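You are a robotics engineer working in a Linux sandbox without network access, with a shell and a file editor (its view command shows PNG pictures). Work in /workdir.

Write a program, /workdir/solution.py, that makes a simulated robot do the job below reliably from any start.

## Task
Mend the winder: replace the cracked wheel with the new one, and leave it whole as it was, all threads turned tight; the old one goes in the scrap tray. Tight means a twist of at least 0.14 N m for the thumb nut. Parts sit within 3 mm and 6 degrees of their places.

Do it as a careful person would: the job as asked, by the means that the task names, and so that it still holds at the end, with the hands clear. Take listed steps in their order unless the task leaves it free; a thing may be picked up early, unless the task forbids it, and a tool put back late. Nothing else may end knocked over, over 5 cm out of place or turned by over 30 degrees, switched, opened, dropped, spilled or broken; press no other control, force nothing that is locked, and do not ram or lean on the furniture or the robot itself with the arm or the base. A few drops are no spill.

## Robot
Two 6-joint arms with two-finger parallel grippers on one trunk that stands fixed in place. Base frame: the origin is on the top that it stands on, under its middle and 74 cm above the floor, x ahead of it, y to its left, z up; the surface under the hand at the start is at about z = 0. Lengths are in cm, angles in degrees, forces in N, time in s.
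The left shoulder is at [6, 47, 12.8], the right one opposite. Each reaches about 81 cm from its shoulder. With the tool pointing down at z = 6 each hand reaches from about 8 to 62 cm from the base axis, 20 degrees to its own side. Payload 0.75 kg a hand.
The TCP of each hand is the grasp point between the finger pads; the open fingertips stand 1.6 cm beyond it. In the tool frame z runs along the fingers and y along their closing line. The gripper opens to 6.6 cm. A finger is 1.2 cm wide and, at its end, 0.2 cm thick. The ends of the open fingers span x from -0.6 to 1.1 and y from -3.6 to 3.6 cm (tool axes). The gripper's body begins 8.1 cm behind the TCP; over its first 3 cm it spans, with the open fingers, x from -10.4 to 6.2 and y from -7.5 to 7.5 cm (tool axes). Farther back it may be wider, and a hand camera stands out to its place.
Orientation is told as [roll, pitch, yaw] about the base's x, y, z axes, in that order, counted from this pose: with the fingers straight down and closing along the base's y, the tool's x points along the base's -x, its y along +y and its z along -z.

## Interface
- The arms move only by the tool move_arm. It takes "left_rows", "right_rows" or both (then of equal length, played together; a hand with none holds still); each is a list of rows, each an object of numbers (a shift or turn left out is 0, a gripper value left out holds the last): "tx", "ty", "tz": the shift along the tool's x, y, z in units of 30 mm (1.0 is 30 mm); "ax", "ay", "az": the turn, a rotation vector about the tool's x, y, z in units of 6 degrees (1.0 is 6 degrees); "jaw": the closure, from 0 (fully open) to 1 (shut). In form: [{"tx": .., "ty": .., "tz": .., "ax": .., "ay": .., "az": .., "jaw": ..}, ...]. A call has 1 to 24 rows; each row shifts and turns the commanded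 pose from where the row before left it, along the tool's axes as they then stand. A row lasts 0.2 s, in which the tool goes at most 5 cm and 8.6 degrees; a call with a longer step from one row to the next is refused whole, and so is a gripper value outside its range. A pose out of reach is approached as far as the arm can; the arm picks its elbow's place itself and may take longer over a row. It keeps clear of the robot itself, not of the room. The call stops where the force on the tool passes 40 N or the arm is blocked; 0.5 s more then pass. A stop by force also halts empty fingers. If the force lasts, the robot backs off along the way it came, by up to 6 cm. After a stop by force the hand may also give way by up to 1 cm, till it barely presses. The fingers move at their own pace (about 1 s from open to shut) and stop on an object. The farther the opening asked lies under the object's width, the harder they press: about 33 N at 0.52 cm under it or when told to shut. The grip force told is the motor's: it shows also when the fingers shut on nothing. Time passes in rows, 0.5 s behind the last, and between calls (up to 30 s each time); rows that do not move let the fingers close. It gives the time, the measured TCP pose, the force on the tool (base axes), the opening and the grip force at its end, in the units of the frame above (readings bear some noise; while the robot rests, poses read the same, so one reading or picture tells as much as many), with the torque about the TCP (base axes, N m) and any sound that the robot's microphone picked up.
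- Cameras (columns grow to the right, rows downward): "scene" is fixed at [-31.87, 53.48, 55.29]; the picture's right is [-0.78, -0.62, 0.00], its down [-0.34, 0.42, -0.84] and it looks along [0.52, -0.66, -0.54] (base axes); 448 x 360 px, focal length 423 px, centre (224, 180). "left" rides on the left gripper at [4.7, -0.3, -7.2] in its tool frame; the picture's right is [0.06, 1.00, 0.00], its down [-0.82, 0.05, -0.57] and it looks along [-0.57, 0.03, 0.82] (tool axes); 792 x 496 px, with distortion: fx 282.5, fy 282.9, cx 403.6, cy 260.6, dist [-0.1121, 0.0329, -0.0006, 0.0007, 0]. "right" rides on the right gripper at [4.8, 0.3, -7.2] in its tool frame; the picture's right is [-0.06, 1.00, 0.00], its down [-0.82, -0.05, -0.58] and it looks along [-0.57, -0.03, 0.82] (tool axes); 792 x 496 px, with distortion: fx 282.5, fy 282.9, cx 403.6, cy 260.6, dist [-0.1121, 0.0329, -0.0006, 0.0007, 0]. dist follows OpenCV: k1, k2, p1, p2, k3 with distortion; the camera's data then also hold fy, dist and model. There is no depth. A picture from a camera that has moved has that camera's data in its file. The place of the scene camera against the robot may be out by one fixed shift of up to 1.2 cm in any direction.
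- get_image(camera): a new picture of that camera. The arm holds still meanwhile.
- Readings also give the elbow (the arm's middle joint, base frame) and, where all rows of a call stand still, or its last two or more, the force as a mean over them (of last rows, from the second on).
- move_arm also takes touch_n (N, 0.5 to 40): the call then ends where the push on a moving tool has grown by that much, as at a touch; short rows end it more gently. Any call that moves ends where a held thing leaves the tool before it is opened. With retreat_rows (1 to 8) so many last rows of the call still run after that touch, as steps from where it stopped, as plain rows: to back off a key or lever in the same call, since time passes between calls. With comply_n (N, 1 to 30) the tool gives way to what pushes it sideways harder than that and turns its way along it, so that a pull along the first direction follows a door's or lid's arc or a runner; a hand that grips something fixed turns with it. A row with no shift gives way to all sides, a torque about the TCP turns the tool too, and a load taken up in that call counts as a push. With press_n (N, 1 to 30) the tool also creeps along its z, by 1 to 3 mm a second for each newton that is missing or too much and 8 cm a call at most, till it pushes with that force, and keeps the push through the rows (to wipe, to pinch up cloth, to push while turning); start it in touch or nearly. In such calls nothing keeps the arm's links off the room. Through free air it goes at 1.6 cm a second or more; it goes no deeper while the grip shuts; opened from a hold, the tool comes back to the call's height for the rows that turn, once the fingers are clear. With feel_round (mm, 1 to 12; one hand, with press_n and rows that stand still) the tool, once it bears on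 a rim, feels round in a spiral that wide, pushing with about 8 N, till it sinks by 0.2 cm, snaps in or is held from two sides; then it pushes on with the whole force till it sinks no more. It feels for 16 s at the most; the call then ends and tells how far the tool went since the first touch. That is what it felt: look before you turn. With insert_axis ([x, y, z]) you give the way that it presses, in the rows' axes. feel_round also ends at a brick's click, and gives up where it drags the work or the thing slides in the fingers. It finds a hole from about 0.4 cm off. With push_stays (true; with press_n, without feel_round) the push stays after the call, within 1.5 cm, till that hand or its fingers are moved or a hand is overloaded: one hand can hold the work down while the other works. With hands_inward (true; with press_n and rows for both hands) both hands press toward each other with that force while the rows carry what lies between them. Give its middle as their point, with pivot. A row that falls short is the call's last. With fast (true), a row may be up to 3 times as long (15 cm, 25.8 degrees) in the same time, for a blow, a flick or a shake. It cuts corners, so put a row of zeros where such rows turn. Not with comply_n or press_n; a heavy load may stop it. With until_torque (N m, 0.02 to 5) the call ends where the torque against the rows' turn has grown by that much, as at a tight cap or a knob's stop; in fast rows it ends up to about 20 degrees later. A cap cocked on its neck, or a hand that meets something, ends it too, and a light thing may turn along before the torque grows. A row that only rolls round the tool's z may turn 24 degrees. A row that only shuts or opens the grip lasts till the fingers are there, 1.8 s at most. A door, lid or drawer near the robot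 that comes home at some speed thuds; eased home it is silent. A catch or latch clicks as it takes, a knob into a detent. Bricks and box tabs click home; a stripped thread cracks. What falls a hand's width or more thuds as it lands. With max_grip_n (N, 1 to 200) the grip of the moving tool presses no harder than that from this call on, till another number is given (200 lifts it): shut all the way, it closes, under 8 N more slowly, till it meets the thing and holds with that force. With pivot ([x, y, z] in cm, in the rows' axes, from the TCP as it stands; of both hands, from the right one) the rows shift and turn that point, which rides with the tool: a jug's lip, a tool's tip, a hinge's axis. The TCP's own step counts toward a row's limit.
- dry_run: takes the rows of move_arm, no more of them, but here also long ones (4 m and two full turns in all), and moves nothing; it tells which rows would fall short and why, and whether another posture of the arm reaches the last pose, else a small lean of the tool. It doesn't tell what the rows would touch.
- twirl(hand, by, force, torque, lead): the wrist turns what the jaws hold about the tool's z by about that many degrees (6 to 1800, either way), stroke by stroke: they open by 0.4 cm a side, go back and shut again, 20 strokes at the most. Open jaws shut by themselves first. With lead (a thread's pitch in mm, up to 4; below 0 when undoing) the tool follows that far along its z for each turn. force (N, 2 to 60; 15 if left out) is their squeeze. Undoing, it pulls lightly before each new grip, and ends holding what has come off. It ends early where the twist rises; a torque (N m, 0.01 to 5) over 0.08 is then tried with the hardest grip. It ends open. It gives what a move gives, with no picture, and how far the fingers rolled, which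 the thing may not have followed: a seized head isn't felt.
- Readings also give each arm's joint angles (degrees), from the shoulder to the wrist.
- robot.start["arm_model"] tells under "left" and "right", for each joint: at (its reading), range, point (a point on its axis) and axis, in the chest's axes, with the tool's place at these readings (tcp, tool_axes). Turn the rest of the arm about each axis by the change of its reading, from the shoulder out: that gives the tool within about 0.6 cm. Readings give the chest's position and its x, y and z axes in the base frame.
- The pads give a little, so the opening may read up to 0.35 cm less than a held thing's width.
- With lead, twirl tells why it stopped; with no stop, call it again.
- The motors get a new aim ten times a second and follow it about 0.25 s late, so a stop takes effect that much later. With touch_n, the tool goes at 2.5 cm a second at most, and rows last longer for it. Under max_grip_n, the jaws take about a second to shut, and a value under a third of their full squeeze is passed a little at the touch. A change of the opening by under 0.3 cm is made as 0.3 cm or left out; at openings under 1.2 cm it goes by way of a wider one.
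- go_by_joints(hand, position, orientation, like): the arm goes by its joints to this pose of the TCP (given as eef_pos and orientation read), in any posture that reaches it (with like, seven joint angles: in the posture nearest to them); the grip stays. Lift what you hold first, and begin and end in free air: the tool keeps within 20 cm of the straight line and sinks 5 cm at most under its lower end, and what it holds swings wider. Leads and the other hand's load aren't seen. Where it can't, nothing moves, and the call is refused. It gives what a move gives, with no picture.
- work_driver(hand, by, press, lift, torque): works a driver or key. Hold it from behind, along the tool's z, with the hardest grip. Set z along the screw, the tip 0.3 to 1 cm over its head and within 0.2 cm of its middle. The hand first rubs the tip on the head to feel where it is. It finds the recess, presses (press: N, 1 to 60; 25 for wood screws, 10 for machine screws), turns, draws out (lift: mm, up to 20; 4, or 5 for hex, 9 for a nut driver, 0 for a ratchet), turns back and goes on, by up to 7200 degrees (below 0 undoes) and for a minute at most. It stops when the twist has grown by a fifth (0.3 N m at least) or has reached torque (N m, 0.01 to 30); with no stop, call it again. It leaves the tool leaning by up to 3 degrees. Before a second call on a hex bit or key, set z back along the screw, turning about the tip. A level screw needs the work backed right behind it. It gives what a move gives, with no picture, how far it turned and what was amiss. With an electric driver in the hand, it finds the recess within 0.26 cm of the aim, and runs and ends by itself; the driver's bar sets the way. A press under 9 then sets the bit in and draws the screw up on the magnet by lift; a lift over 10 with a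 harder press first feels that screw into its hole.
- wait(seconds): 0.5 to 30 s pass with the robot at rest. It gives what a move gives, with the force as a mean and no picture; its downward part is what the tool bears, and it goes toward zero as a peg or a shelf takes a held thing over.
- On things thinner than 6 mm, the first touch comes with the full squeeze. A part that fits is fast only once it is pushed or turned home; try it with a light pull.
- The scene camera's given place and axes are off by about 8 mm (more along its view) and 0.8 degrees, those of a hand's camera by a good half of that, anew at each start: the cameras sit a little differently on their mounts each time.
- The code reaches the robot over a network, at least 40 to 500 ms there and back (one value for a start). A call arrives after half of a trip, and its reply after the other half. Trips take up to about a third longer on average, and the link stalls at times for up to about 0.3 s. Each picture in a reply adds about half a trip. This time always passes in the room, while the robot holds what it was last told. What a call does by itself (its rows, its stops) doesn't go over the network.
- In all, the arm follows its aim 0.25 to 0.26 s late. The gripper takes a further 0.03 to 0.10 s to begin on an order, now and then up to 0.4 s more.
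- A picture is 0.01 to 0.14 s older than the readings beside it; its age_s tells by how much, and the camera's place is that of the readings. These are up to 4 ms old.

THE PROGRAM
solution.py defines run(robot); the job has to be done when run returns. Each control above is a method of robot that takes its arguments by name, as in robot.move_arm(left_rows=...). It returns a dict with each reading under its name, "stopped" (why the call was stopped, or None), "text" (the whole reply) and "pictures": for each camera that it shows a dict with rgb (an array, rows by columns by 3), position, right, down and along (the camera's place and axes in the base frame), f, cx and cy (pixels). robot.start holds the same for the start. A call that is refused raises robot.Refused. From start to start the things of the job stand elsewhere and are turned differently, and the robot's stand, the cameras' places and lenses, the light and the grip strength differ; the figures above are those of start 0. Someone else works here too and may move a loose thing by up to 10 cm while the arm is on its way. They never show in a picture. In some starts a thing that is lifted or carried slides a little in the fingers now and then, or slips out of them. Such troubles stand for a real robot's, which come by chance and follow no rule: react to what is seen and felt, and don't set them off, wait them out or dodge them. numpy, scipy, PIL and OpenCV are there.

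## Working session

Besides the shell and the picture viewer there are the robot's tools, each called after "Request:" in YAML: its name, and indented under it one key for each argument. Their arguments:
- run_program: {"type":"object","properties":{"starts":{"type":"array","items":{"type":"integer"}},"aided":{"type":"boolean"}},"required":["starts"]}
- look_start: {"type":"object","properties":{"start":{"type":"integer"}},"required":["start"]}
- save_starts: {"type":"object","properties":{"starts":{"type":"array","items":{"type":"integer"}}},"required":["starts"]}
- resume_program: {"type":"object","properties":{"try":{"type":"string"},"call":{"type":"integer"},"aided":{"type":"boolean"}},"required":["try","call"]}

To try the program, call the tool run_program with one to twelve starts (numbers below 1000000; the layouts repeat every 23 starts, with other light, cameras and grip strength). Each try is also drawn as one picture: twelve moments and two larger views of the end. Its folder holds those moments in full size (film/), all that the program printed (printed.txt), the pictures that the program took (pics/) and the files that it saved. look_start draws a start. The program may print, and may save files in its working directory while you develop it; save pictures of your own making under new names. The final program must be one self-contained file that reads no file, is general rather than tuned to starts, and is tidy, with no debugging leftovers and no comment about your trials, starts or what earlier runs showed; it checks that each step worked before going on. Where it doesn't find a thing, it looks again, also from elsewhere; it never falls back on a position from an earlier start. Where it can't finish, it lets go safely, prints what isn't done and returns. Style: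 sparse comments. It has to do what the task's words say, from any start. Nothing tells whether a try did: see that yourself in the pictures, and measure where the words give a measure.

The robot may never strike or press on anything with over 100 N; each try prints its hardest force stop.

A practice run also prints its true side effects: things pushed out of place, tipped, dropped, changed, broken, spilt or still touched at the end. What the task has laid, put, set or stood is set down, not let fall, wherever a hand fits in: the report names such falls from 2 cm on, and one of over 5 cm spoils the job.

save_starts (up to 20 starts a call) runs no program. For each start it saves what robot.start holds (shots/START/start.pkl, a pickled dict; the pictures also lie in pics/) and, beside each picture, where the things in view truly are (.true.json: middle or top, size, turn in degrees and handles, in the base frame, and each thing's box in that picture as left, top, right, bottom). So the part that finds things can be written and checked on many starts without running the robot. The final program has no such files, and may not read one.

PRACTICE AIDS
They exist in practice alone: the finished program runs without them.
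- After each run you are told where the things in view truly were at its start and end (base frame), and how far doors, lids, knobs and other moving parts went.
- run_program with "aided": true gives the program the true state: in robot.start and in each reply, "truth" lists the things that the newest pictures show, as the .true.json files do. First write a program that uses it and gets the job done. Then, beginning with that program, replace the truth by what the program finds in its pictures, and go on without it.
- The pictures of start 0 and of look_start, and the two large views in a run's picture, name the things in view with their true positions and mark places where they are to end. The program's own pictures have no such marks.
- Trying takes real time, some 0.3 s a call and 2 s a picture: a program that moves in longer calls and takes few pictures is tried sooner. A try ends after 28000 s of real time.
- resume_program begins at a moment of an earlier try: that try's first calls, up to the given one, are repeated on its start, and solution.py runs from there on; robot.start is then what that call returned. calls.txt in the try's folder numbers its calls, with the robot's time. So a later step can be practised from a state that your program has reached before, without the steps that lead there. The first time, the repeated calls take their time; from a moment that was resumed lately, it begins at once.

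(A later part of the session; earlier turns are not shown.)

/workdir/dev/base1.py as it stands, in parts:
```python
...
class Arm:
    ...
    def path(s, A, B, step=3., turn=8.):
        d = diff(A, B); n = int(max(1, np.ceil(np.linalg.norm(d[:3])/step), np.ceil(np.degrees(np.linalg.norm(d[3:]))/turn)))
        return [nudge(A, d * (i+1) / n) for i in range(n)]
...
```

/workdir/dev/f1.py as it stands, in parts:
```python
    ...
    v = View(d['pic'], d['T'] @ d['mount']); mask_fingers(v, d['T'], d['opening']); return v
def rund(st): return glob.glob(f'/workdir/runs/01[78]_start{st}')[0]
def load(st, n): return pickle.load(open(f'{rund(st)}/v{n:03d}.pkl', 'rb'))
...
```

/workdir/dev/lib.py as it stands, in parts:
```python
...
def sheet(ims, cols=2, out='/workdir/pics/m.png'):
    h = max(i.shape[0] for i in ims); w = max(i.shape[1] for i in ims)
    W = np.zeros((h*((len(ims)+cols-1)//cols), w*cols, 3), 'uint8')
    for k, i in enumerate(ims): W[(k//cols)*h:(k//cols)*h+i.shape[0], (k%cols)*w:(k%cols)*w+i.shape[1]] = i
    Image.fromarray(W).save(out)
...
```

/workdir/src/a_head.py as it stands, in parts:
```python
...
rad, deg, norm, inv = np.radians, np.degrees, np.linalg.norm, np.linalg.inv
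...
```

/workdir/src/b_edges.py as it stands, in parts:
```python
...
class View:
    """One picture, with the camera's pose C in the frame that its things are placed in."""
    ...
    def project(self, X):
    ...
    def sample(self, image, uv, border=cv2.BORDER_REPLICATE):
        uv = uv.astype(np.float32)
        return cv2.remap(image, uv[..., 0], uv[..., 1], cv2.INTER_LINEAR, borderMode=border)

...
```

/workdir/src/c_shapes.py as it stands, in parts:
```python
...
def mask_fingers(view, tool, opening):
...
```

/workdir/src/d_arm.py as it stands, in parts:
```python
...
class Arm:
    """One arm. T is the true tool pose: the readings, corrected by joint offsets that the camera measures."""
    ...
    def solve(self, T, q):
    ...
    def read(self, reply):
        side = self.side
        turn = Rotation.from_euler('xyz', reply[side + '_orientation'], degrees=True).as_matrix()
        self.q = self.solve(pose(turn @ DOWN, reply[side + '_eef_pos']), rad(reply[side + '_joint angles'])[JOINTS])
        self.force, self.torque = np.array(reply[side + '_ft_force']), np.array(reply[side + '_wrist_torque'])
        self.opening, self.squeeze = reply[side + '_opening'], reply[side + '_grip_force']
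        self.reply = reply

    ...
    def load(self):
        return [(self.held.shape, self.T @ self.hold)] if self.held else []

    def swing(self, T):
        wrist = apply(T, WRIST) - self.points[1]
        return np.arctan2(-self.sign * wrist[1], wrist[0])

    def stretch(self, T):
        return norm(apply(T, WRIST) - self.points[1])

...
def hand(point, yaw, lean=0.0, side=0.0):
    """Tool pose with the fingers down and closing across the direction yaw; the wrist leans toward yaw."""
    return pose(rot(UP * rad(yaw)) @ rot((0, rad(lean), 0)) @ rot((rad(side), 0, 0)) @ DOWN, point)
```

```bash
cd /workdir; grep -v "^      \[" runs/020_start0/log.txt | grep -v "look" | cut -c1-200 | head -130
```

```text
SURVEY  t=0
FIND_WINDER left t=9
   winder  0.95/450 True (array([18.65,  1.28]), np.float64(-93.9)) [ 0.1 -0.3  0.  -3.2  1.2  0.7] TRUE [18.41  0.49] -94.0
FIND_WINDER right t=18
   winder  0.90/206 True (array([18.11,  0.87]), np.float64(-93.2)) [ 0.9  0.3 -0.9 -0.4 -0.3  2.6] TRUE [18.41  0.49] -94.0
   search  new wheel  22.0 0.28/35 0.16/22 0.09/18 0.18/35 0.13/25 False  TRUE [ 18.9 -24.2   0.8] yaw -16 tilt 0
   search  new wheel  22.0 1.00/199 1.00/199 0.22/27 1.00/199 0.18/23 True [ 19.   -23.86   0.96] [ 0.  -1.4 -0. ] TRUE [ 18.9 -24.2   0.8] yaw -16 tilt 0
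   search  scrap tray  22.0 1.00/96 1.00/96 1.00/96 0.38/36 0.49/47 True [14.51 21.58  0.02] [ 0.9  0.4 27.5] TRUE [14.7 21.3  0. ] yaw -63 tilt 0
TAKE_OFF thumb nut t=21
  strokes left [   0. -230.   50.] 0.1s
 CLOSE_IN left thumb nut  t=21
   winder  1.00/134 True (array([18.12,  0.95]), np.float64(-93.5)) [ 0.8 -0.  -0.3 -3.1  1.4  1.7] TRUE [18.41  0.49] -94.0
   refit  thumb nut 0.90/43 True w[0.04 0.03 6.42] [ 0.2 -0.2 -0. ] TRUEw [-0.01 -0.01  6.3 ] yaw 0 tilt 0
   winder  1.00/134 True (array([18.12,  0.95]), np.float64(-93.5)) [ 0.8 -0.  -0.3 -3.   1.4  1.7] TRUE [18.41  0.49] -94.0
   refit  thumb nut 0.89/43 True w[0.05 0.05 6.46] [ 0.4 -0.2  0. ] TRUEw [-0.01 -0.01  6.3 ] yaw 0 tilt 0
  lower left  8.7 10.0 touched False dz -0.08 
  swing left 0.0 -230.3 -205.3 0.0 twist 0.12
  swing left 0.0 -205.3 -230.3 0.0 twist 0.10
   winder  1.00/113 True (array([18.11,  0.98]), np.float64(-93.6)) [ 0.8 -0.1 -0.2 -3.1  1.4  1.5] TRUE [18.41  0.49] -94.0
   refit  thumb nut 0.86/41 True w[0.04 0.04 6.41] [ 0.8 -0.3  0. ] TRUEw [-0.01 -0.01  6.3 ] yaw 0 tilt 0
  swing left 0.0 -230.3 -205.3 1.0 twist 0.15
  swing left 0.0 -205.3 -230.3 0.0 twist 0.09
   winder  1.00/123 True (array([18.1 ,  0.98]), np.float64(-93.5)) [ 0.8 -0.1 -0.2 -3.1  1.4  1.5] TRUE [18.41  0.49] -94.0
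   refit  thumb nut 0.90/43 True w[0.03 0.05 6.41] [ 1.1 -0.4  0. ] TRUEw [-0.01 -0.01  6.3 ] yaw 24 tilt 0
  swing left 0.0 -230.3 49.7 1.0 twist 0.14
  swing left 0.0 49.7 -230.3 0.0 twist 0.08
   winder  0.99/124 True (array([18.09,  0.96]), np.float64(-93.4)) [ 0.9 -0.1 -0.2 -3.1  1.4  1.5] TRUE [18.41  0.49] -94.0
   refit  thumb nut 0.85/41 True w[-0.02 -0.01  6.41] [ 1.1 -0.3  0. ] TRUEw [-0.01 -0.01  6.4 ] yaw -56 tilt 0
  swing left 0.0 -230.3 49.7 1.0 twist 0.11
  swing left 0.0 49.7 -230.3 0.0 twist 0.10
   winder  0.99/120 True (array([18.09,  0.98]), np.float64(-93.5)) [ 0.8 -0.1 -0.2 -3.   1.3  1.6] TRUE [18.41  0.49] -94.0
   refit  thumb nut 0.80/38 True w[-0.04 -0.03  6.45] [ 1.  -0.3  0. ] TRUEw [-0.01 -0.01  6.5 ] yaw -138 tilt 0
  swing left 0.0 -230.3 49.7 1.0 twist 0.14
  swing left 0.0 49.7 -230.3 0.0 twist 0.10
   winder  0.96/119 True (array([18.09,  0.96]), np.float64(-93.4)) [ 0.9 -0.1 -0.1 -3.1  1.4  1.5] TRUE [18.41  0.49] -94.0
   refit  thumb nut 0.96/46 True w[-0.04 -0.04  6.55] [ 0.9 -0.5 -0. ] TRUEw [-0.01 -0.01  6.6 ] yaw 141 tilt 0
  swing left 0.0 -230.3 49.7 1.0 twist 0.06
  swing left 0.0 49.7 -230.3 0.0 twist 0.10
   winder  0.98/116 True (array([18.09,  0.99]), np.float64(-93.5)) [ 0.9 -0.1 -0.1 -3.1  1.4  1.3] TRUE [18.41  0.49] -94.0
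   refit  thumb nut 0.90/43 True w[-0.05 -0.05  6.65] [ 0.9 -0.5 -0. ] TRUEw [-0.01 -0.01  6.7 ] yaw 61 tilt 0
  swing left 0.0 -230.3 49.7 1.0 twist 0.09
  swing left 0.0 49.7 -230.3 0.0 twist 0.07
   winder  0.99/115 True (array([18.11,  1.01]), np.float64(-93.7)) [ 0.8 -0.1 -0.2 -3.   1.2  1.2] TRUE [18.41  0.49] -94.0
   refit  thumb nut 0.96/46 True w[-0.02 -0.02  6.76] [ 0.9 -0.7 -0. ] TRUEw [-0.01 -0.01  6.8 ] yaw -21 tilt 0
  swing left 0.0 -230.3 49.7 1.0 twist 0.15
  swing left 0.0 49.7 -230.3 0.0 twist 0.04
   winder  0.99/112 True (array([18.11,  1.03]), np.float64(-93.8)) [ 0.8 -0.2 -0.  -3.1  1.3  1. ] TRUE [18.41  0.49] -94.0
   refit  thumb nut 0.91/43 True w[-0.03 -0.03  6.86] [ 0.9 -0.8 -0.1] TRUEw [-0.01 -0.01  6.9 ] yaw -102 tilt 0
  swing left 0.0 -230.3 49.7 1.0 twist 0.13
  swing left 0.0 49.7 -230.3 0.0 twist 0.09
   winder  1.00/115 True (array([18.11,  1.03]), np.float64(-93.8)) [ 0.8 -0.2 -0.  -3.1  1.3  1. ] TRUE [18.41  0.59] -94.0
   refit  thumb nut 0.91/44 True w[-0.03 -0.04  6.95] [ 1.  -0.6 -0. ] TRUEw [-0.01 -0.01  7.  ] yaw 177 tilt 0
  swing left 0.0 -230.3 49.7 1.0 twist 0.06
 TAKE left thumb nut t=177
   in_hand  0.93/38 hold [-0.13 -0.03  2.25] [ -0.6  -1.7 143.6] at w[-0.31  0.01 10.72] [ 0.4 -0.9  0.1] TRUEw [-0.2  -0.12 10.9 ] yaw 97 tilt 1
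 SET_DOWN left  t=179
   in_hand  0.65/27 0.68/28 hold [-0.   -0.02  2.39] [  3.2  -6.4 143.2] at [31.56 28.5  10.09] [  -4.    -5.8 -134.6] TRUE [32.  28.1 10. ] yaw -47 tilt 1
  lower left  2.9 6.0 touched True dz 1.49 [32.08 28.4  -0.01] [   0.5   -0.3 -135. ]
 RELEASE left t=190
   refit  thumb nut 0.98/47 True [32.18 28.46 -0.36] [   1.1    0.9 -134.9] TRUE [32.2 28.   0. ] yaw -47 tilt 0
achieve   thumb nut 0.98/47 DONE
TAKE_OFF crank t=194
  plan crank ('left', array([ 0. ,  0. , 74.2])) 0.6s
 CLOSE_IN left crank  t=194
   winder  0.97/94 True (array([18.11,  1.02]), np.float64(-93.7)) [ 0.8 -0.2 -0.1 -3.1  1.3  1.5] TRUE [18.41  0.59] -94.0
   refit  crank 0.88/83 True w[-0.02  0.    5.25] [-0.1  0.4  0.2] TRUEw [ 0.04 -0.04  5.3 ] yaw 0 tilt 0
   winder  0.94/83 True (array([18.11,  0.99]), np.float64(-93.6)) [ 0.9 -0.1 -0.1 -3.   1.2  1.6] TRUE [18.41  0.59] -94.0
   refit  crank 0.90/85 True w[-0.   -0.    5.28] [-0.2  0.6  0.3] TRUEw [ 0.04 -0.04  5.3 ] yaw 0 tilt 0
  lower left  7.3 10.0 touched False dz -0.35 
 TAKE left crank t=220
   in_hand  0.84/70 hold [0.05 0.   1.95] [  0.3  -0.1 166. ] at w[-0.01 -0.04 10.48] [-0.4  0.4  2.3] TRUEw [ 0.04 -0.03 10.5 ] yaw 2 tilt 0
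 SET_DOWN left  t=222
   in_hand  0.79/66 hold [ 0.02 -0.    1.98] [  0.3   0.  166.2] at [24.81 37.2  10.39] [   1.6   -0.5 -165.1] TRUE [25.07 36.96 10.3 ] yaw -165 tilt 2
  lower left  2.5 6.0 touched True dz 1.38 [24.94 37.63 -0.12] [  -0.4   -0.1 -164.9]
 RELEASE left t=233
   refit  crank 1.00/94 True [24.83 37.68 -0.11] [  -0.     0.2 -165.1] TRUE [25.17 37.36  0.  ] yaw -165 tilt 0
achieve   crank 1.00/94 DONE
TAKE_OFF bearing bridge t=236
  plan bearing bridge ('left', array([ 0. ,  0. , -3.6])) 0.2s
 CLOSE_IN left bearing bridge  t=236
   winder  0.95/164 True (array([18.14,  0.95]), np.float64(-93.6)) [ 0.8 -0.1 -0.3 -3.1  1.4  1.6] TRUE [18.41  0.59] -94.0
   refit  bearing bridge 0.91/96 True w[0.   0.01 3.53] [ 1.   0.  -0.1] TRUEw [-0.01 -0.01  3.6 ] yaw 0 tilt 0
   winder  0.93/127 True (array([18.12,  0.87]), np.float64(-93.3)) [ 1.   0.  -0.3 -3.1  1.3  2. ] TRUE [18.41  0.59] -94.0
   refit  bearing bridge 0.90/86 True w[ 0.   -0.01  3.58] [ 0.7  0.  -0.2] TRUEw [-0.01 -0.01  3.6 ] yaw 0 tilt 0
  lower left  5.6 10.0 touched False dz -0.01 
 TAKE left bearing bridge t=256
   in_hand  0.91/89 hold [ 0.26 -0.    1.69] [ 0.8 -0.2 89.9] at w[-0.23 -0.14 10.28] [ 0.1  0.4 -0.2] TRUEw [-0.2  -0.12 10.3 ] yaw 0 tilt 0
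 SET_DOWN left  t=259
   in_hand  0.94/92 hold [ 0.26 -0.    1.7 ] [ 0.8 -0.2 89.9] at [42.47 32.06  9.99] [ -1.5  -1.4 -90.2] TRUE [42.9 31.8  9.7] yaw -91 tilt 2
  lower left  2.2 6.0 touched True dz 1.60 [43.23 32.43  0.1 ] [  0.1   0.1 -90. ]
 RELEASE left t=271
   refit  bearing bridge 0.98/114 True [43.15 32.48 -0.06] [  0.2   0.3 -90.1] TRUE [43.5 32.2  0. ] yaw -90 tilt 0
achieve   bearing bridge 0.98/114 DONE
THROW_OUT cracked wheel t=274
  plan cracked wheel ('left', array([ 0. ,  0. , -3.3])) 0.2s
 CLOSE_IN left cracked wheel  t=274
   winder  0.92/193 True (array([18.11,  0.83]), np.float64(-93.1)) [ 0.9  0.1 -0.5 -3.1  1.4  2.2] TRUE [18.41  0.59] -94.0
   refit  cracked wheel 0.89/177 True w[ 0.  -0.   1.8] [-0.  -0.4 -0. ] TRUEw [-0.01 -0.01  1.8 ] yaw 0 tilt 0
   winder  0.90/156 True (array([18.1 ,  0.83]), np.float64(-93.1)) [ 0.9  0.  -0.4 -3.1  1.4  2.3] TRUE [18.41  0.59] -94.0
   refit  cracked wheel 0.86/150 True w[-0.   -0.    1.81] [-0.  -0.3 -0. ] TRUEw [-0.01 -0.01  1.8 ] yaw 0 tilt 0
  lower left  5.7 10.0 touched False dz 0.00 
 TAKE left cracked wheel t=294
   in_hand  0.94/133 hold [0.11 0.01 3.65] [ 0.2  0.1 90.1] at w[-0.11 -0.02 10.25] [-0.2  0.1 -0. ] TRUEw [-0.11 -0.02 10.2 ] yaw 0 tilt 0
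   refit  scrap tray 0.98/59 True [14.36 21.62 -0.07] [-0.6  0.5 27.6] TRUE [14.7 21.3  0. ] yaw -63 tilt 0
 SET_DOWN left  t=300
   in_hand  0.95/133 hold [0.11 0.01 3.65] [ 0.2  0.1 90.1] at [14.18 21.52 10.67] [  0.2  -1.3 -90.3] TRUE [14.4 21.4 10.4] yaw -91 tilt 1
  lower left  4.5 6.0 touched True dz 1.50 [14.47 21.37  0.4 ] [  0.1  -0.3 -90. ]
 RELEASE left t=309
   refit  cracked wheel 0.88/159 True [14.41 21.47  0.4 ] [ -0.3   0.2 -90. ] TRUE [14.7 21.2  0.4] yaw -91 tilt 0
achieve   cracked wheel 0.88/159 DONE
PUT_ON new wheel t=313
  plan new wheel ('right', array([  1.2,   2.3, -59.9])) 0.3s
 CLOSE_IN right new wheel  t=313
   refit  new wheel 0.98/197 True [ 19.   -23.79   0.91] [ 0.5 -0.5  0. ] TRUE [ 18.9 -24.2   0.8] yaw -16 tilt 0
   refit  new wheel 0.96/167 True [ 19.1  -23.78   0.99] [ 0.8 -0.5  0. ] TRUE [ 18.9 -24.2   0.8] yaw -16 tilt 0
  lower right  4.9 10.0 touched False dz -0.24 
 TAKE right new wheel t=334
   in_hand  0.94/137 hold [ 0.12 -0.03  3.88] [  2.7  -1.2 -59.8] at [ 19.12 -23.74  10.37] [ 0.7 -0.6 -0.2] TRUE [ 19.  -24.2  10.2] yaw -16 tilt 0
 THREAD right  2.0 t=337
   in_hand  0.95/138 hold [ 0.12 -0.03  3.87] [  2.8  -1.  -59.8] at [18.3  -9.37 10.  ] [-0.2  0.9 56.7] TRUE [18.4 -9.7  9.7] yaw 41 tilt 1
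   winder  0.96/193 True (array([18.01,  0.76]), np.float64(-93.1)) [ 1.2  0.2 -0.5 -0.7 -0.2  2.6] TRUE [18.41  0.59] -94.0
   in_hand  0.96/139 hold [ 0.12 -0.03  3.88] [  2.8  -0.9 -59.8] at w[ 0.12 -0.07 10.36] [ -0.4   0.9 149.9] TRUEw [-0.01 -0.01 10.4 ] yaw 134 tilt 1
   winder  0.96/170 True (array([17.99,  0.73]), np.float64(-93.0)) [ 1.1  0.1 -0.6 -0.6 -0.3  2.6] TRUE [18.41  0.59] -94.0
 OFFER right   t=344
   in_hand  0.94/137 hold [ 0.12 -0.03  3.88] [  2.8  -0.9 -59.8] at w[-0.03  0.04  8.18] [ -0.2   0.1 150. ] TRUEw [ 0.09 -0.    8.1 ] yaw 135 tilt 0
   winder  0.95/168 True (array([17.97,  0.73]), np.float64(-93.0)) [ 1.   0.  -0.4 -0.6 -0.3  2.6] TRUE [18.41  0.59] -94.0
   in_hand  0.93/135 hold [ 0.12 -0.03  3.87] [  2.8  -0.9 -59.8] at w[-0.09 -0.07  8.25] [  0.3  -0.  149.7] TRUEw [ 0.   -0.11  8.1 ] yaw 135 tilt 0
   winder  0.96/166 True (array([17.97,  0.74]), np.float64(-93.0)) [ 1.1  0.  -0.4 -0.6 -0.3  2.6] TRUE [18.41  0.59] -94.0
   in_hand  0.94/136 hold [ 0.12 -0.03  3.88] [  2.8  -0.9 -59.8] at w[0.02 0.01 8.17] [ -0.1   0.  150.2] TRUEw [-0.01 -0.01  8.1 ] yaw 135 tilt 0
   winder  0.97/169 True (array([17.97,  0.74]), np.float64(-93.1)) [ 1.   0.  -0.4 -0.5 -0.3  2.6] TRUE [18.41  0.59] -94.0
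```

View /workdir/runs/020_start0/film.png

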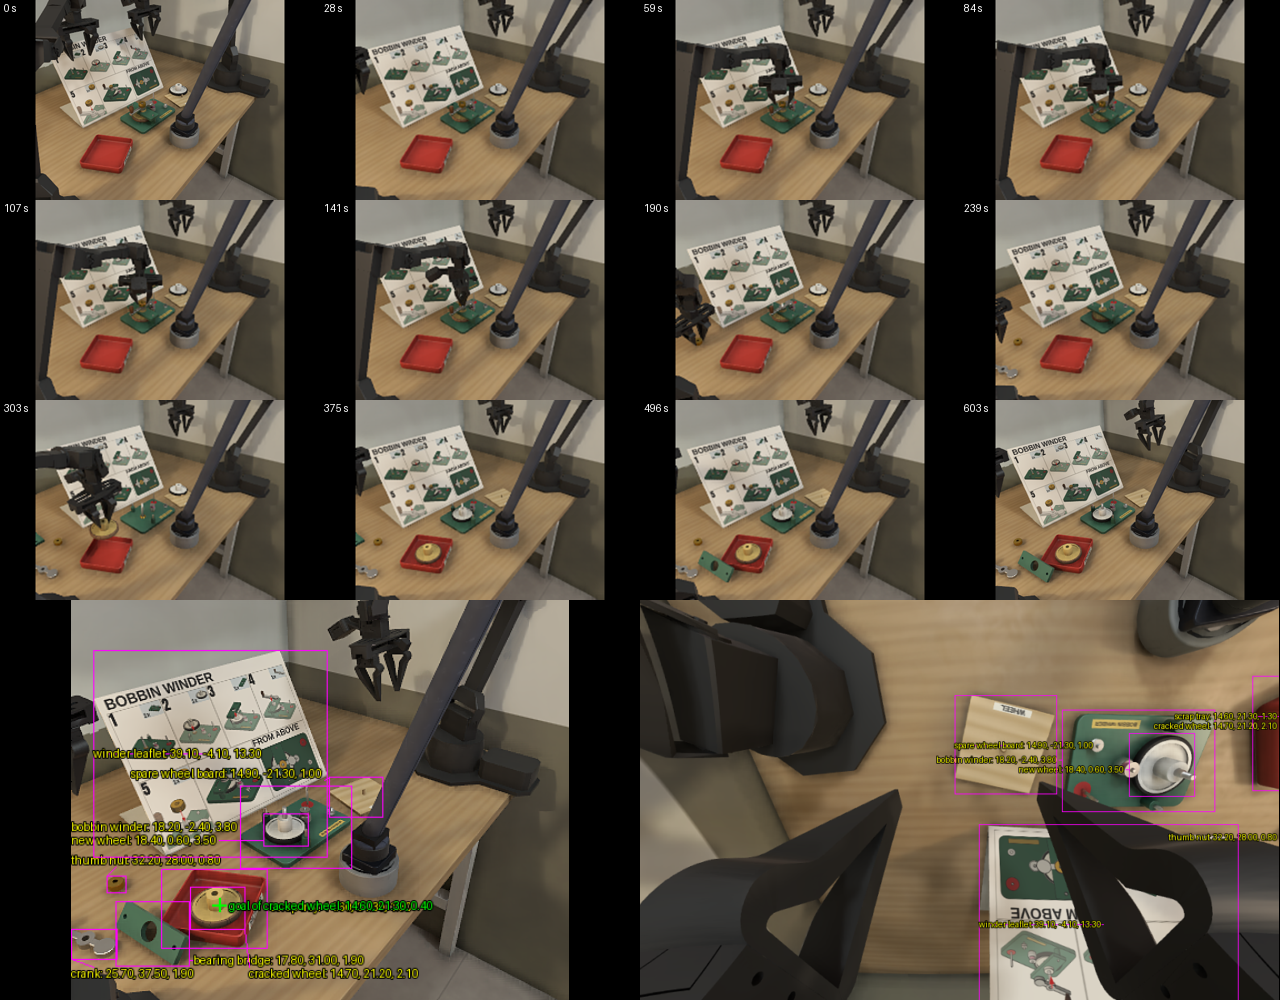

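```bash
cd /workdir; awk '/^ OFFER right/{f=1} f' runs/020_start0/log.txt | grep -v "^    look" | cut -c1-210 | sed -n 12,100p
```

```text
   winder  0.96/166 True (array([17.97,  0.74]), np.float64(-93.0)) [ 1.1  0.  -0.4 -0.6 -0.3  2.6] TRUE [18.41  0.59] -94.0
      [358] r [18.36  0.63 12.04] [ 0.4  2.6 -2.8] F [-0.3  0.   0.1] Mz -0.1 op 2.75 22.5 
      [360] r [18.29  0.7  12.03] [ 0.6  2.8 -2.6] F [-1.  -3.3 -1.7] Mz -0.02 op 2.75 22.8 
   in_hand  0.94/136 hold [ 0.12 -0.03  3.88] [  2.8  -0.9 -59.8] at w[0.02 0.01 8.17] [ -0.1   0.  150.2] TRUEw [-0.01 -0.01  8.1 ] yaw 135 tilt 0
   winder  0.97/169 True (array([17.97,  0.74]), np.float64(-93.1)) [ 1.   0.  -0.4 -0.5 -0.3  2.6] TRUE [18.41  0.59] -94.0
      [366] r [18.28  0.8   5.73] [ 0.6  3.1 -2.6] F [0.8 2.2 0.8] Mz 0.03 op 2.75 22.8 stopped in row 19 (right hand): the force on the tool changed by as mu
  lower right  5.9 7.0 touched True dz 0.87 w[-0.08 -0.02  1.87] [  0.1   0.1 150.2]
 RELEASE right t=366
      [368] r [18.24  0.65  5.8 ] [ 0.1  3.2 -2.6] F [-2.5 -7.7 -1.5] Mz -0.09 op 4.26 0.1 
      [369] r [18.19  0.54  9.01] [-0.9  3.4 -2.6] F [ 0.8  1.  -5. ] Mz 0.08 op 4.26 0.1 
   winder  0.94/200 True (array([17.93,  0.72]), np.float64(-93.1)) [ 1.  -0.1 -0.3 -0.5 -0.3  2.6] TRUE [18.41  0.59] -94.0
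   refit  new wheel 0.84/154 True w[-0.04 -0.01  1.86] [ -0.    0.1 150.2] TRUEw [-0.01 -0.01  1.8 ] yaw 135 tilt 0
achieve   new wheel 0.84/154 DONE
PUT_ON bearing bridge t=369
  plan bearing bridge ('left', array([ 0.3, -0.2, -0.1])) 0.0s
 CLOSE_IN left bearing bridge  t=369
      [372] r [18.14  0.44 12.12] [-0.9  3.4 -2.7] F [ 0.2  0.3 -4.1] Mz 0.03 op 4.26 0.1 
      [376] r [ 26.06 -34.04  25.08] [ 1.5 -0.2  0.2] F [3.7 2.5 2.4] Mz -0.07 op 4.26 0.2 
      [378] l [43.15 32.22 11.9 ] [-0.   0.3  0.1] F [-7.3  1.2 -1.7] Mz 0.13 op 4.26 0.1 
      [379] l [43.37 32.21 11.85] [ 0.2 -0.  -0. ] F [-7.5  2.5 -1.7] Mz 0.08 op 5.66 0.0 
   refit  bearing bridge 0.99/115 True [43.23 32.24  0.08] [  0.4   0.1 -89.7] TRUE [43.5 32.2  0. ] yaw -90 tilt 0
      [382] l [43.42 32.13  4.64] [-0.1 -0.2  0.4] F [ 0.6 -0.6  2.8] Mz -0.01 op 5.66 0.1 
   refit  bearing bridge 0.98/111 True [43.28 32.27  0.11] [  0.2  -0.1 -89.8] TRUE [43.5 32.2  0. ] yaw -90 tilt 0
      [385] l [43.39 32.17  4.59] [-0.3 -0.  -0.2] F [ 4.3 -2.3 -0.4] Mz 0.07 op 5.66 0.0 
      [386] l [43.38 32.21  4.61] [-0.3  0.1  0.2] F [-1.4 -0.6 -3.6] Mz -0.09 op 5.66 0.2 
      [387] l [43.48 32.3   4.64] [-0.  -0.3  0.3] F [-1.4  0.7 -1.8] Mz -0.1 op 5.66 0.2 
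      [390] l [43.6  32.15  1.98] [-0.3 -0.4  0.1] F [-0.1 -0.5  2.5] Mz 0.07 op 5.66 0.0 
  lower left  2.1 10.0 touched False dz 0.07 
      [391] l [43.34 32.31  1.91] [0.1 0.4 0.1] F [ 1.5 -1.5 -2. ] Mz -0.04 op 5.66 0.0 
      [393] l [43.44 32.29  1.93] [-0.1  0.1  0.2] F [ 2.  -0.5 -3. ] Mz -0.06 op 5.66 0.1 
      [395] l [43.64 32.26  2.03] [-0.2 -0.5  0.6] F [ 4.9 -1.5  0.3] Mz 0.03 op 4.13 22.8 
 TAKE left bearing bridge t=395
      [398] l [43.63 32.21 12.24] [-0.4 -0.5  0.7] F [ 0.6  0.  -5.4] Mz -0.13 op 4.16 22.4 
   in_hand  0.97/95 hold [ 0.38 -0.    2.18] [ 0.5  0.  90. ] at [43.27 32.19 10.06] [  0.   -0.4 -89.3] TRUE [43.4 32.1  9.9] yaw -90 tilt 0
 THREAD left  3.9 t=398
      [402] l [18.28 27.2  12.37] [ 0.2 -1.6 -1.6] F [ 0.3  2.3 -1.2] Mz -0.04 op 0.77 0.1 stopped in row 9 (left hand): the held thing left the tool; the comman
!! MISS in thread : the bearing bridge slipped out
RECOVER  t=402
      [404] l [18.29 27.17 12.36] [ 0.2 -1.7 -1.7] F [ 0.9 -1.2  0.4] Mz 0.0 op 4.16 0.1 
FIND bearing bridge t=404
      [406] l [21.29 27.2  23.59] [ 0.4 10.4 -0.1] F [-4.3  3.2 -4. ] Mz 0.1 op 4.16 0.1 
   search  bearing bridge  20.0 0.39/46 0.43/50 0.35/40 0.33/39 0.44/51 False  TRUE [17.8 31.   0. ] yaw -86 tilt 46
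      [410] l [16.28 22.12 24.02] [ 0.3 10.2  0.2] F [-2.9  5.1 -4.4] Mz -0.09 op 4.16 0.1 
   search  bearing bridge  20.0 0.46/54 0.43/50 0.46/53 0.36/42 0.44/52 False  TRUE [17.8 31.   0. ] yaw -86 tilt 46
      [414] l [30.26 33.07 23.88] [-0.1 10.7  0.1] F [-5.6  2.9 -4.3] Mz 0.12 op 4.16 0.0 
   search  bearing bridge  20.0 0.46/53 0.37/43 0.40/44 0.28/32 0.36/40 False  TRUE [17.8 31.   0. ] yaw -86 tilt 46
      [419] l [ 8.23 28.02 24.06] [-0.8  8.9 -0.4] F [ 2.2 -3.5  3. ] Mz -0.16 op 4.16 0.1 
   search  bearing bridge  20.0 0.55/63 0.39/46 0.39/42 0.39/45 0.34/37 False  TRUE [17.8 31.   0. ] yaw -86 tilt 46
      [423] l [29.71 12.17 23.35] [ 1.3 10.7  0.6] F [-5.9  7.1 -3.5] Mz 0.1 op 4.16 0.1 
   search  bearing bridge  20.0 0.25/27 0.39/38 0.35/40 0.41/37 0.36/40 False  TRUE [17.8 31.   0. ] yaw -86 tilt 46
      [427] l [19.18 -0.42 23.91] [0.5 9.8 0. ] F [-4.7 12.3 -6. ] Mz -0.07 op 4.16 0.0 
   search  bearing bridge  20.0 0.45/52 0.45/53 0.46/53 0.46/54 0.34/40 False  TRUE [17.8 31.   0. ] yaw -86 tilt 46
      [432] l [25.94 34.24 25.16] [-1.2 -0.5  0.3] F [ 4.5 -3.4  3.2] Mz 0.13 op 4.16 0.1 
      [434] r [ 30.36 -11.96  22.87] [-0.8 11.2  0. ] F [-4.6 -6.6 -4.7] Mz 0.08 op 4.26 0.0 
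   search  bearing bridge  20.0 0.51/59 0.37/43 0.49/56 0.32/37 0.35/40 False  TRUE [17.8 31.   0. ] yaw -86 tilt 46
      [438] r [ 17.59 -22.21  24.46] [0.7 9.7 0. ] F [2.7 4.  2.8] Mz 0.09 op 4.26 0.0 
   search  bearing bridge  20.0 0.31/33 0.31/30 0.37/40 0.36/42 0.29/34 False  TRUE [17.8 31.   0. ] yaw -86 tilt 46
      [443] r [ 13.67 -25.44  23.86] [-0.4 10.2 -1.3] F [-1.7 -3.  -3.4] Mz -0.06 op 4.26 0.1 stopped in row 3 (right hand): the arm was blocked (upper arm on somet
!! MISS in find : the right arm was stopped: stopped in row 3 (right hand): the arm was blocked (upper arm on something outside); the commanded pose is now the measured one 0.31/33 0.31/30 0.37/40 0.36/42 0.29/
RECOVER  t=443
      [444] r [ 13.71 -25.4   23.94] [-0.4 10.  -1.2] F [ 0.4 -1.2 -4.4] Mz -0.02 op 5.25 0.0  the right upper arm leant on something, up to 6 N hardest press of base, trunk or arm so far: 47 N stops so far: 1
FIND bearing bridge t=444
      [446] r [ 25.92 -33.63  24.83] [0.6 0.6 0.2] F [-4.6 -2.2 -3.9] Mz -0.1 op 5.25 0.0  the right upper arm leant on something, up to 23 N hardest press of base, trunk or arm so far: 47 N stops so far: 1
      [448] l [21.32 27.09 23.52] [ 0.4 10.7  0.2] F [-2.8  4.6 -4.6] Mz -0.07 op 4.16 0.1  hardest press of base, trunk or arm so far: 47 N stops so far: 1
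   search  bearing bridge  20.0 0.39/46 0.35/41 0.47/55 0.34/39 0.40/46 False  TRUE [17.8 31.   0. ] yaw -86 tilt 46
      [451] l [16.41 21.87 23.66] [ 0.2 10.  -0.1] F [-2.6  4.8 -3.6] Mz -0.12 op 4.16 0.1  hardest press of base, trunk or arm so far: 47 N stops so far: 1
   search  bearing bridge  20.0 0.32/38 0.43/50 0.47/55 0.44/51 0.43/49 False  TRUE [17.8 31.   0. ] yaw -86 tilt 46
      [455] l [30.31 33.16 23.94] [-0.4 10.7 -0. ] F [-6.2  1.7 -3.5] Mz 0.12 op 4.16 0.0  hardest press of base, trunk or arm so far: 47 N stops so far: 1
   search  bearing bridge  20.0 0.39/46 0.31/36 0.39/42 0.30/35 0.27/31 False  TRUE [17.8 31.   0. ] yaw -86 tilt 46
      [460] l [ 8.32 28.11 24.16] [-0.7  8.6 -0.3] F [ 1.7 -3.4  3.7] Mz -0.13 op 4.16 0.1  hardest press of base, trunk or arm so far: 47 N stops so far: 1
   search  bearing bridge  20.0 0.42/49 0.38/44 0.40/46 0.36/40 0.39/46 False  TRUE [17.8 31.   0. ] yaw -86 tilt 46
      [465] l [29.44 11.84 23.04] [ 1.1 10.6  0.4] F [-6.1  6.3 -4.8] Mz 0.09 op 4.16 0.1  hardest press of base, trunk or arm so far: 47 N stops so far: 1
   search  bearing bridge  20.0 0.27/30 0.37/36 0.36/42 0.31/31 0.35/41 False  TRUE [17.8 31.   0. ] yaw -86 tilt 46
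      [469] l [19.22 -0.13 23.8 ] [ 0.4 10.1 -0.1] F [-5.6 12.7 -6.2] Mz -0.06 op 4.16 0.1  hardest press of base, trunk or arm so far: 47 N stops so far: 1
   search  bearing bridge  20.0 0.48/56 0.47/55 0.45/52 0.45/52 0.35/40 False  TRUE [17.8 31.   0. ] yaw -86 tilt 46
      [474] l [26.04 34.04 25.31] [-1.1 -0.3  0.1] F [ 4.1 -3.9  3.6] Mz 0.09 op 4.16 0.0  hardest press of base, trunk or arm so far: 47 N stops so far: 1
      [476] r [ 30.43 -11.9   23.83] [-0.5 10.2  0.1] F [-5.7 -7.6 -4.8] Mz 0.06 op 5.25 0.0  hardest press of base, trunk or arm so far: 47 N stops so far: 1
   search  bearing bridge  20.0 0.54/63 0.32/38 0.32/37 0.50/58 0.34/39 False  TRUE [17.8 31.   0. ] yaw -86 tilt 46
      [480] r [ 17.55 -22.33  24.36] [0.6 9.3 0.3] F [3.5 3.6 2.9] Mz 0.09 op 5.25 0.0  hardest press of base, trunk or arm so far: 47 N stops so far: 1
   search  bearing bridge  20.0 0.30/30 0.36/38 0.41/44 0.29/34 0.34/25 False  TRUE [17.8 31.   0. ] yaw -86 tilt 46
      [483] r [ 13.71 -25.46  23.85] [-0.5  9.8 -0.9] F [-0.5 -0.9 -4. ] Mz -0.06 op 5.25 0.1 stopped in row 3 (right hand): the arm was blocked (upper arm on somet
!! MISS in find : the right arm was stopped: stopped in row 3 (right hand): the arm was blocked (upper arm on something outside); the commanded pose is now the measured one 0.30/30 0.36/38 0.41/44 0.29/34 0.34/
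RECOVER  t=483
      [485] r [ 13.74 -25.44  23.88] [-0.5  9.7 -0.9] F [ 1.3 -2.  -3.4] Mz 0.08 op 6.24 0.1  the right upper arm leant on something, up to 7 N hardest press of base, trunk or arm so far: 47 N stops so far: 2
FIND bearing bridge t=485
      [487] r [ 26.13 -33.9   24.97] [0.5 0.6 0.1] F [-4.3 -1.4 -4. ] Mz -0.09 op 6.24 0.0  the right upper arm leant on something, up to 23 N hardest press of base, trunk or arm so far: 47 N stops so far: 2
      [488] l [21.45 27.06 23.79] [ 0.4 10.3  0.2] F [-3.2  4.  -4.6] Mz -0.07 op 4.16 0.0  hardest press of base, trunk or arm so far: 47 N stops so far: 2
   search  bearing bridge  20.0 0.39/45 0.33/38 0.43/50 0.34/40 0.43/50 False  TRUE [17.8 31.   0. ] yaw -86 tilt 46
      [492] l [16.44 21.8  23.94] [ 0.2  9.9 -0.1] F [-2.6  4.5 -3.7] Mz -0.1 op 4.16 0.1  hardest press of base, trunk or arm so far: 47 N stops so far: 2
```

```bash
cd /workdir; cat > dev/lib2.py <<'E'
exec(open('/workdir/dev/lib.py').read())
import time, json
class Rb: pass
def arms_for(st):
    r = Rb(); r.start = pickle.load(open(f'/workdir/shots/{st % 23}/start.pkl', 'rb')); return [Arm(r, 'left'), Arm(r, 'right')]
def ldv(run, n):
    d = pickle.load(open(f'/workdir/runs/{run}/v{n:03d}.pkl', 'rb'))
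    v = View(d['pic'], d['T'] @ d['mount']); mask_fingers(v, d['T'], d['opening']); return d, v
E
cat > /tmp/a.py <<'E'
exec(open('/workdir/dev/lib2.py').read())
L, R = arms_for(0)
for name, T in dict(blocked=hand((13.67,-25.44,23.86),0,10), rest=hand((26,-34,25),0), side=hand((16.3,-22,24),0,10), side2=hand((20,-20,25),0,22), park=hand((25,-37.5,12),0), park2=hand((27,-45,12),0), park3=hand((27,-45,2),0), wheel=hand((14.5,-34.2,14),0),wheel2=hand((14.5,-34.2,14),60,15), w3=hand((13.2,-28,14),0), w9=hand((0.2,-26,14),0,33)).items():
    sw = R.swing(T); q = R.solve(T, np.r_[sw, rad([0,80,0,100,deg(sw)])]); print(name, deg(q).round(0), 'back y', (30*np.sin(-q[1])*np.sin(q[0])).round(1), 'back', (30*np.sin(-q[1])).round(1), R.stretch(T).round(1))
print(deg(R.limits))
E
python /tmp/a.py; python dev/mont.py $(for s in 1 3 4 7 9 13; do ls shots/$s/pics/*scene.png; done) 2>&1 | tail -1; cat dev/mont.py
```

```text
blocked [ 63. -22. 111.   9.  96.  63.] back y 10.0 back 11.2 39.2
rest [ 33. -23. 108.   0.  94.  33.] back y 6.3 back 11.5 40.1
side [ 61. -14. 103.   9.  95.  62.] back y 6.3 back 7.2 42.1
side2 [ 52.  -3.  92.  18. 104.  54.] back y 1.1 back 1.4 46.2
park [ 27. -24. 135.   0.  69.  27.] back y 5.5 back 12.2 28.7
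park2 [  5. -24. 135.   0.  69.   5.] back y 1.2 back 12.4 28.5
park3 [  5. -11. 147.   0.  45.   5.] back y 0.6 back 5.8 23.0
wheel [ 56. -38. 140.   0.  79.  56.] back y 15.6 back 18.7 26.2
wheel2 [ 57. -27. 134.  -1.  88.  -3.] back y 11.3 back 13.4 29.1
w3 [ 69. -27. 133.   0.  74.  69.] back y 12.9 back 13.8 29.4
w9 [ 76. -22. 136.  33.  77.  66.] back y 11.0 back 11.4 28.1
[[-175.  175.]
 [-104.   70.]
 [   2.  178.]
 [-175.  175.]
 [-105.  126.]
 [-175.  175.]]
import sys
from PIL import Image, ImageDraw
def mont(files, out, cols=2, crop=None, scale=1):
    ims=[]
    for f in files:
        im=Image.open(f).convert('RGB')
        if crop: im=im.crop(crop)
        if scale!=1: im=im.resize((int(im.width*scale),int(im.height*scale)),Image.LANCZOS)
        ImageDraw.Draw(im).text((3,3),'/'.join(f.split('/')[-3:]),fill=(255,255,0))
        ims.append(im)
    w=max(i.width for i in ims);h=max(i.height for i in ims)
    W=Image.new('RGB',(w*cols,h*((len(ims)+cols-1)//cols)))
    for k,i in enumerate(ims): W.paste(i,((k%cols)*w,(k//cols)*h))
    W.save(out)
if __name__=='__main__':
    import argparse
    a=argparse.ArgumentParser();a.add_argument('files',nargs='+');a.add_argument('-o',default='/workdir/pics/m.png');a.add_argument('-c',type=int,default=2);a.add_argument('-b',default=None);a.add_argument('-s',type=float,default=1)
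    a=a.parse_args()
    mont(a.files,a.o,a.c,tuple(map(int,a.b.split(','))) if a.b else None,a.s)
```

```bash
cd /workdir; python dev/mont.py -c 6 -s .62 $(for s in $(seq 0 22); do ls shots/$s/pics/*scene.png; done)
```

```text
(no output)
```

View /workdir/pics/m.png

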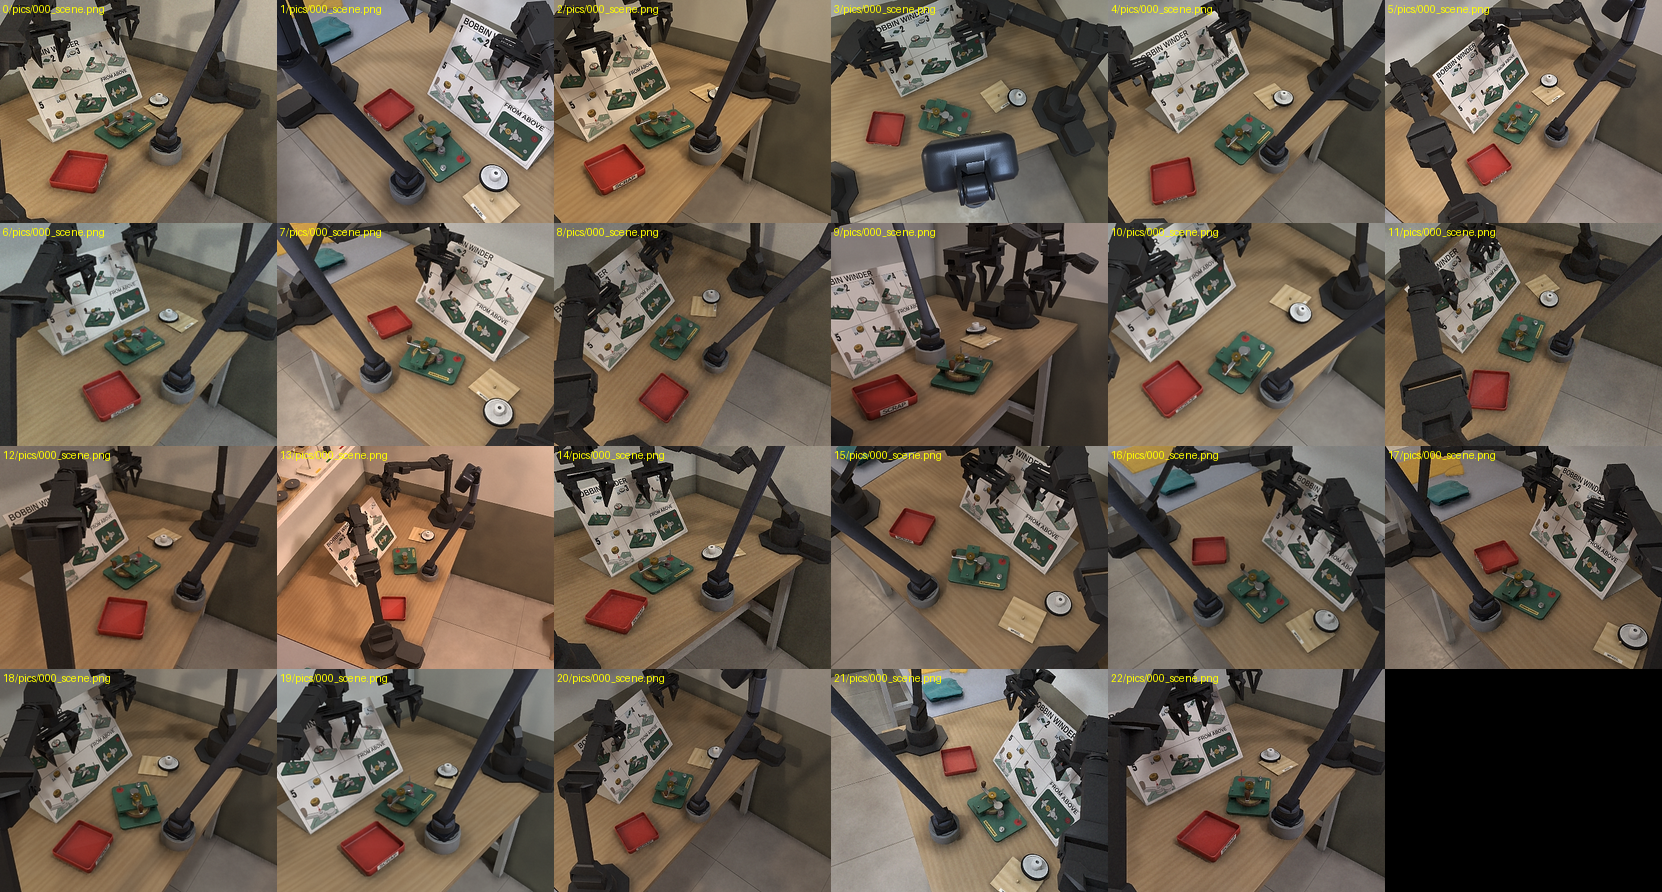

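```bash
cd /workdir; cat > /tmp/a.py <<'E'
exec(open('/workdir/dev/lib2.py').read())
ims=[]
for st in range(23):
    run = os.path.basename(glob.glob(f'/workdir/runs/01[78]_start{st}')[0]); row=[]
    for n, s in ((1,1),(2,-1)):
        d, v = ldv(run, n)
        G = np.stack(np.meshgrid(np.arange(50, 5, -.25), s*np.arange(30, 85, .25), [0.], indexing='ij'), -1)[:,:,0]
        im = v.sample(v.rgb, v.project(G), cv2.BORDER_CONSTANT).copy()
        for y in (50,60,70): im[:8, int((y-30)*4)] = 255; im[-8:, int((y-30)*4)] = 255
        im[::4,120]=(255,0,0)
        cv2.putText(im, f'{st}{"LR"[n-1]}', (3,16), 0, .5, (255,255,0), 1); ims.append(im)
sheet(ims, 8)
E
python /tmp/a.py
```

```text
(no output)
```

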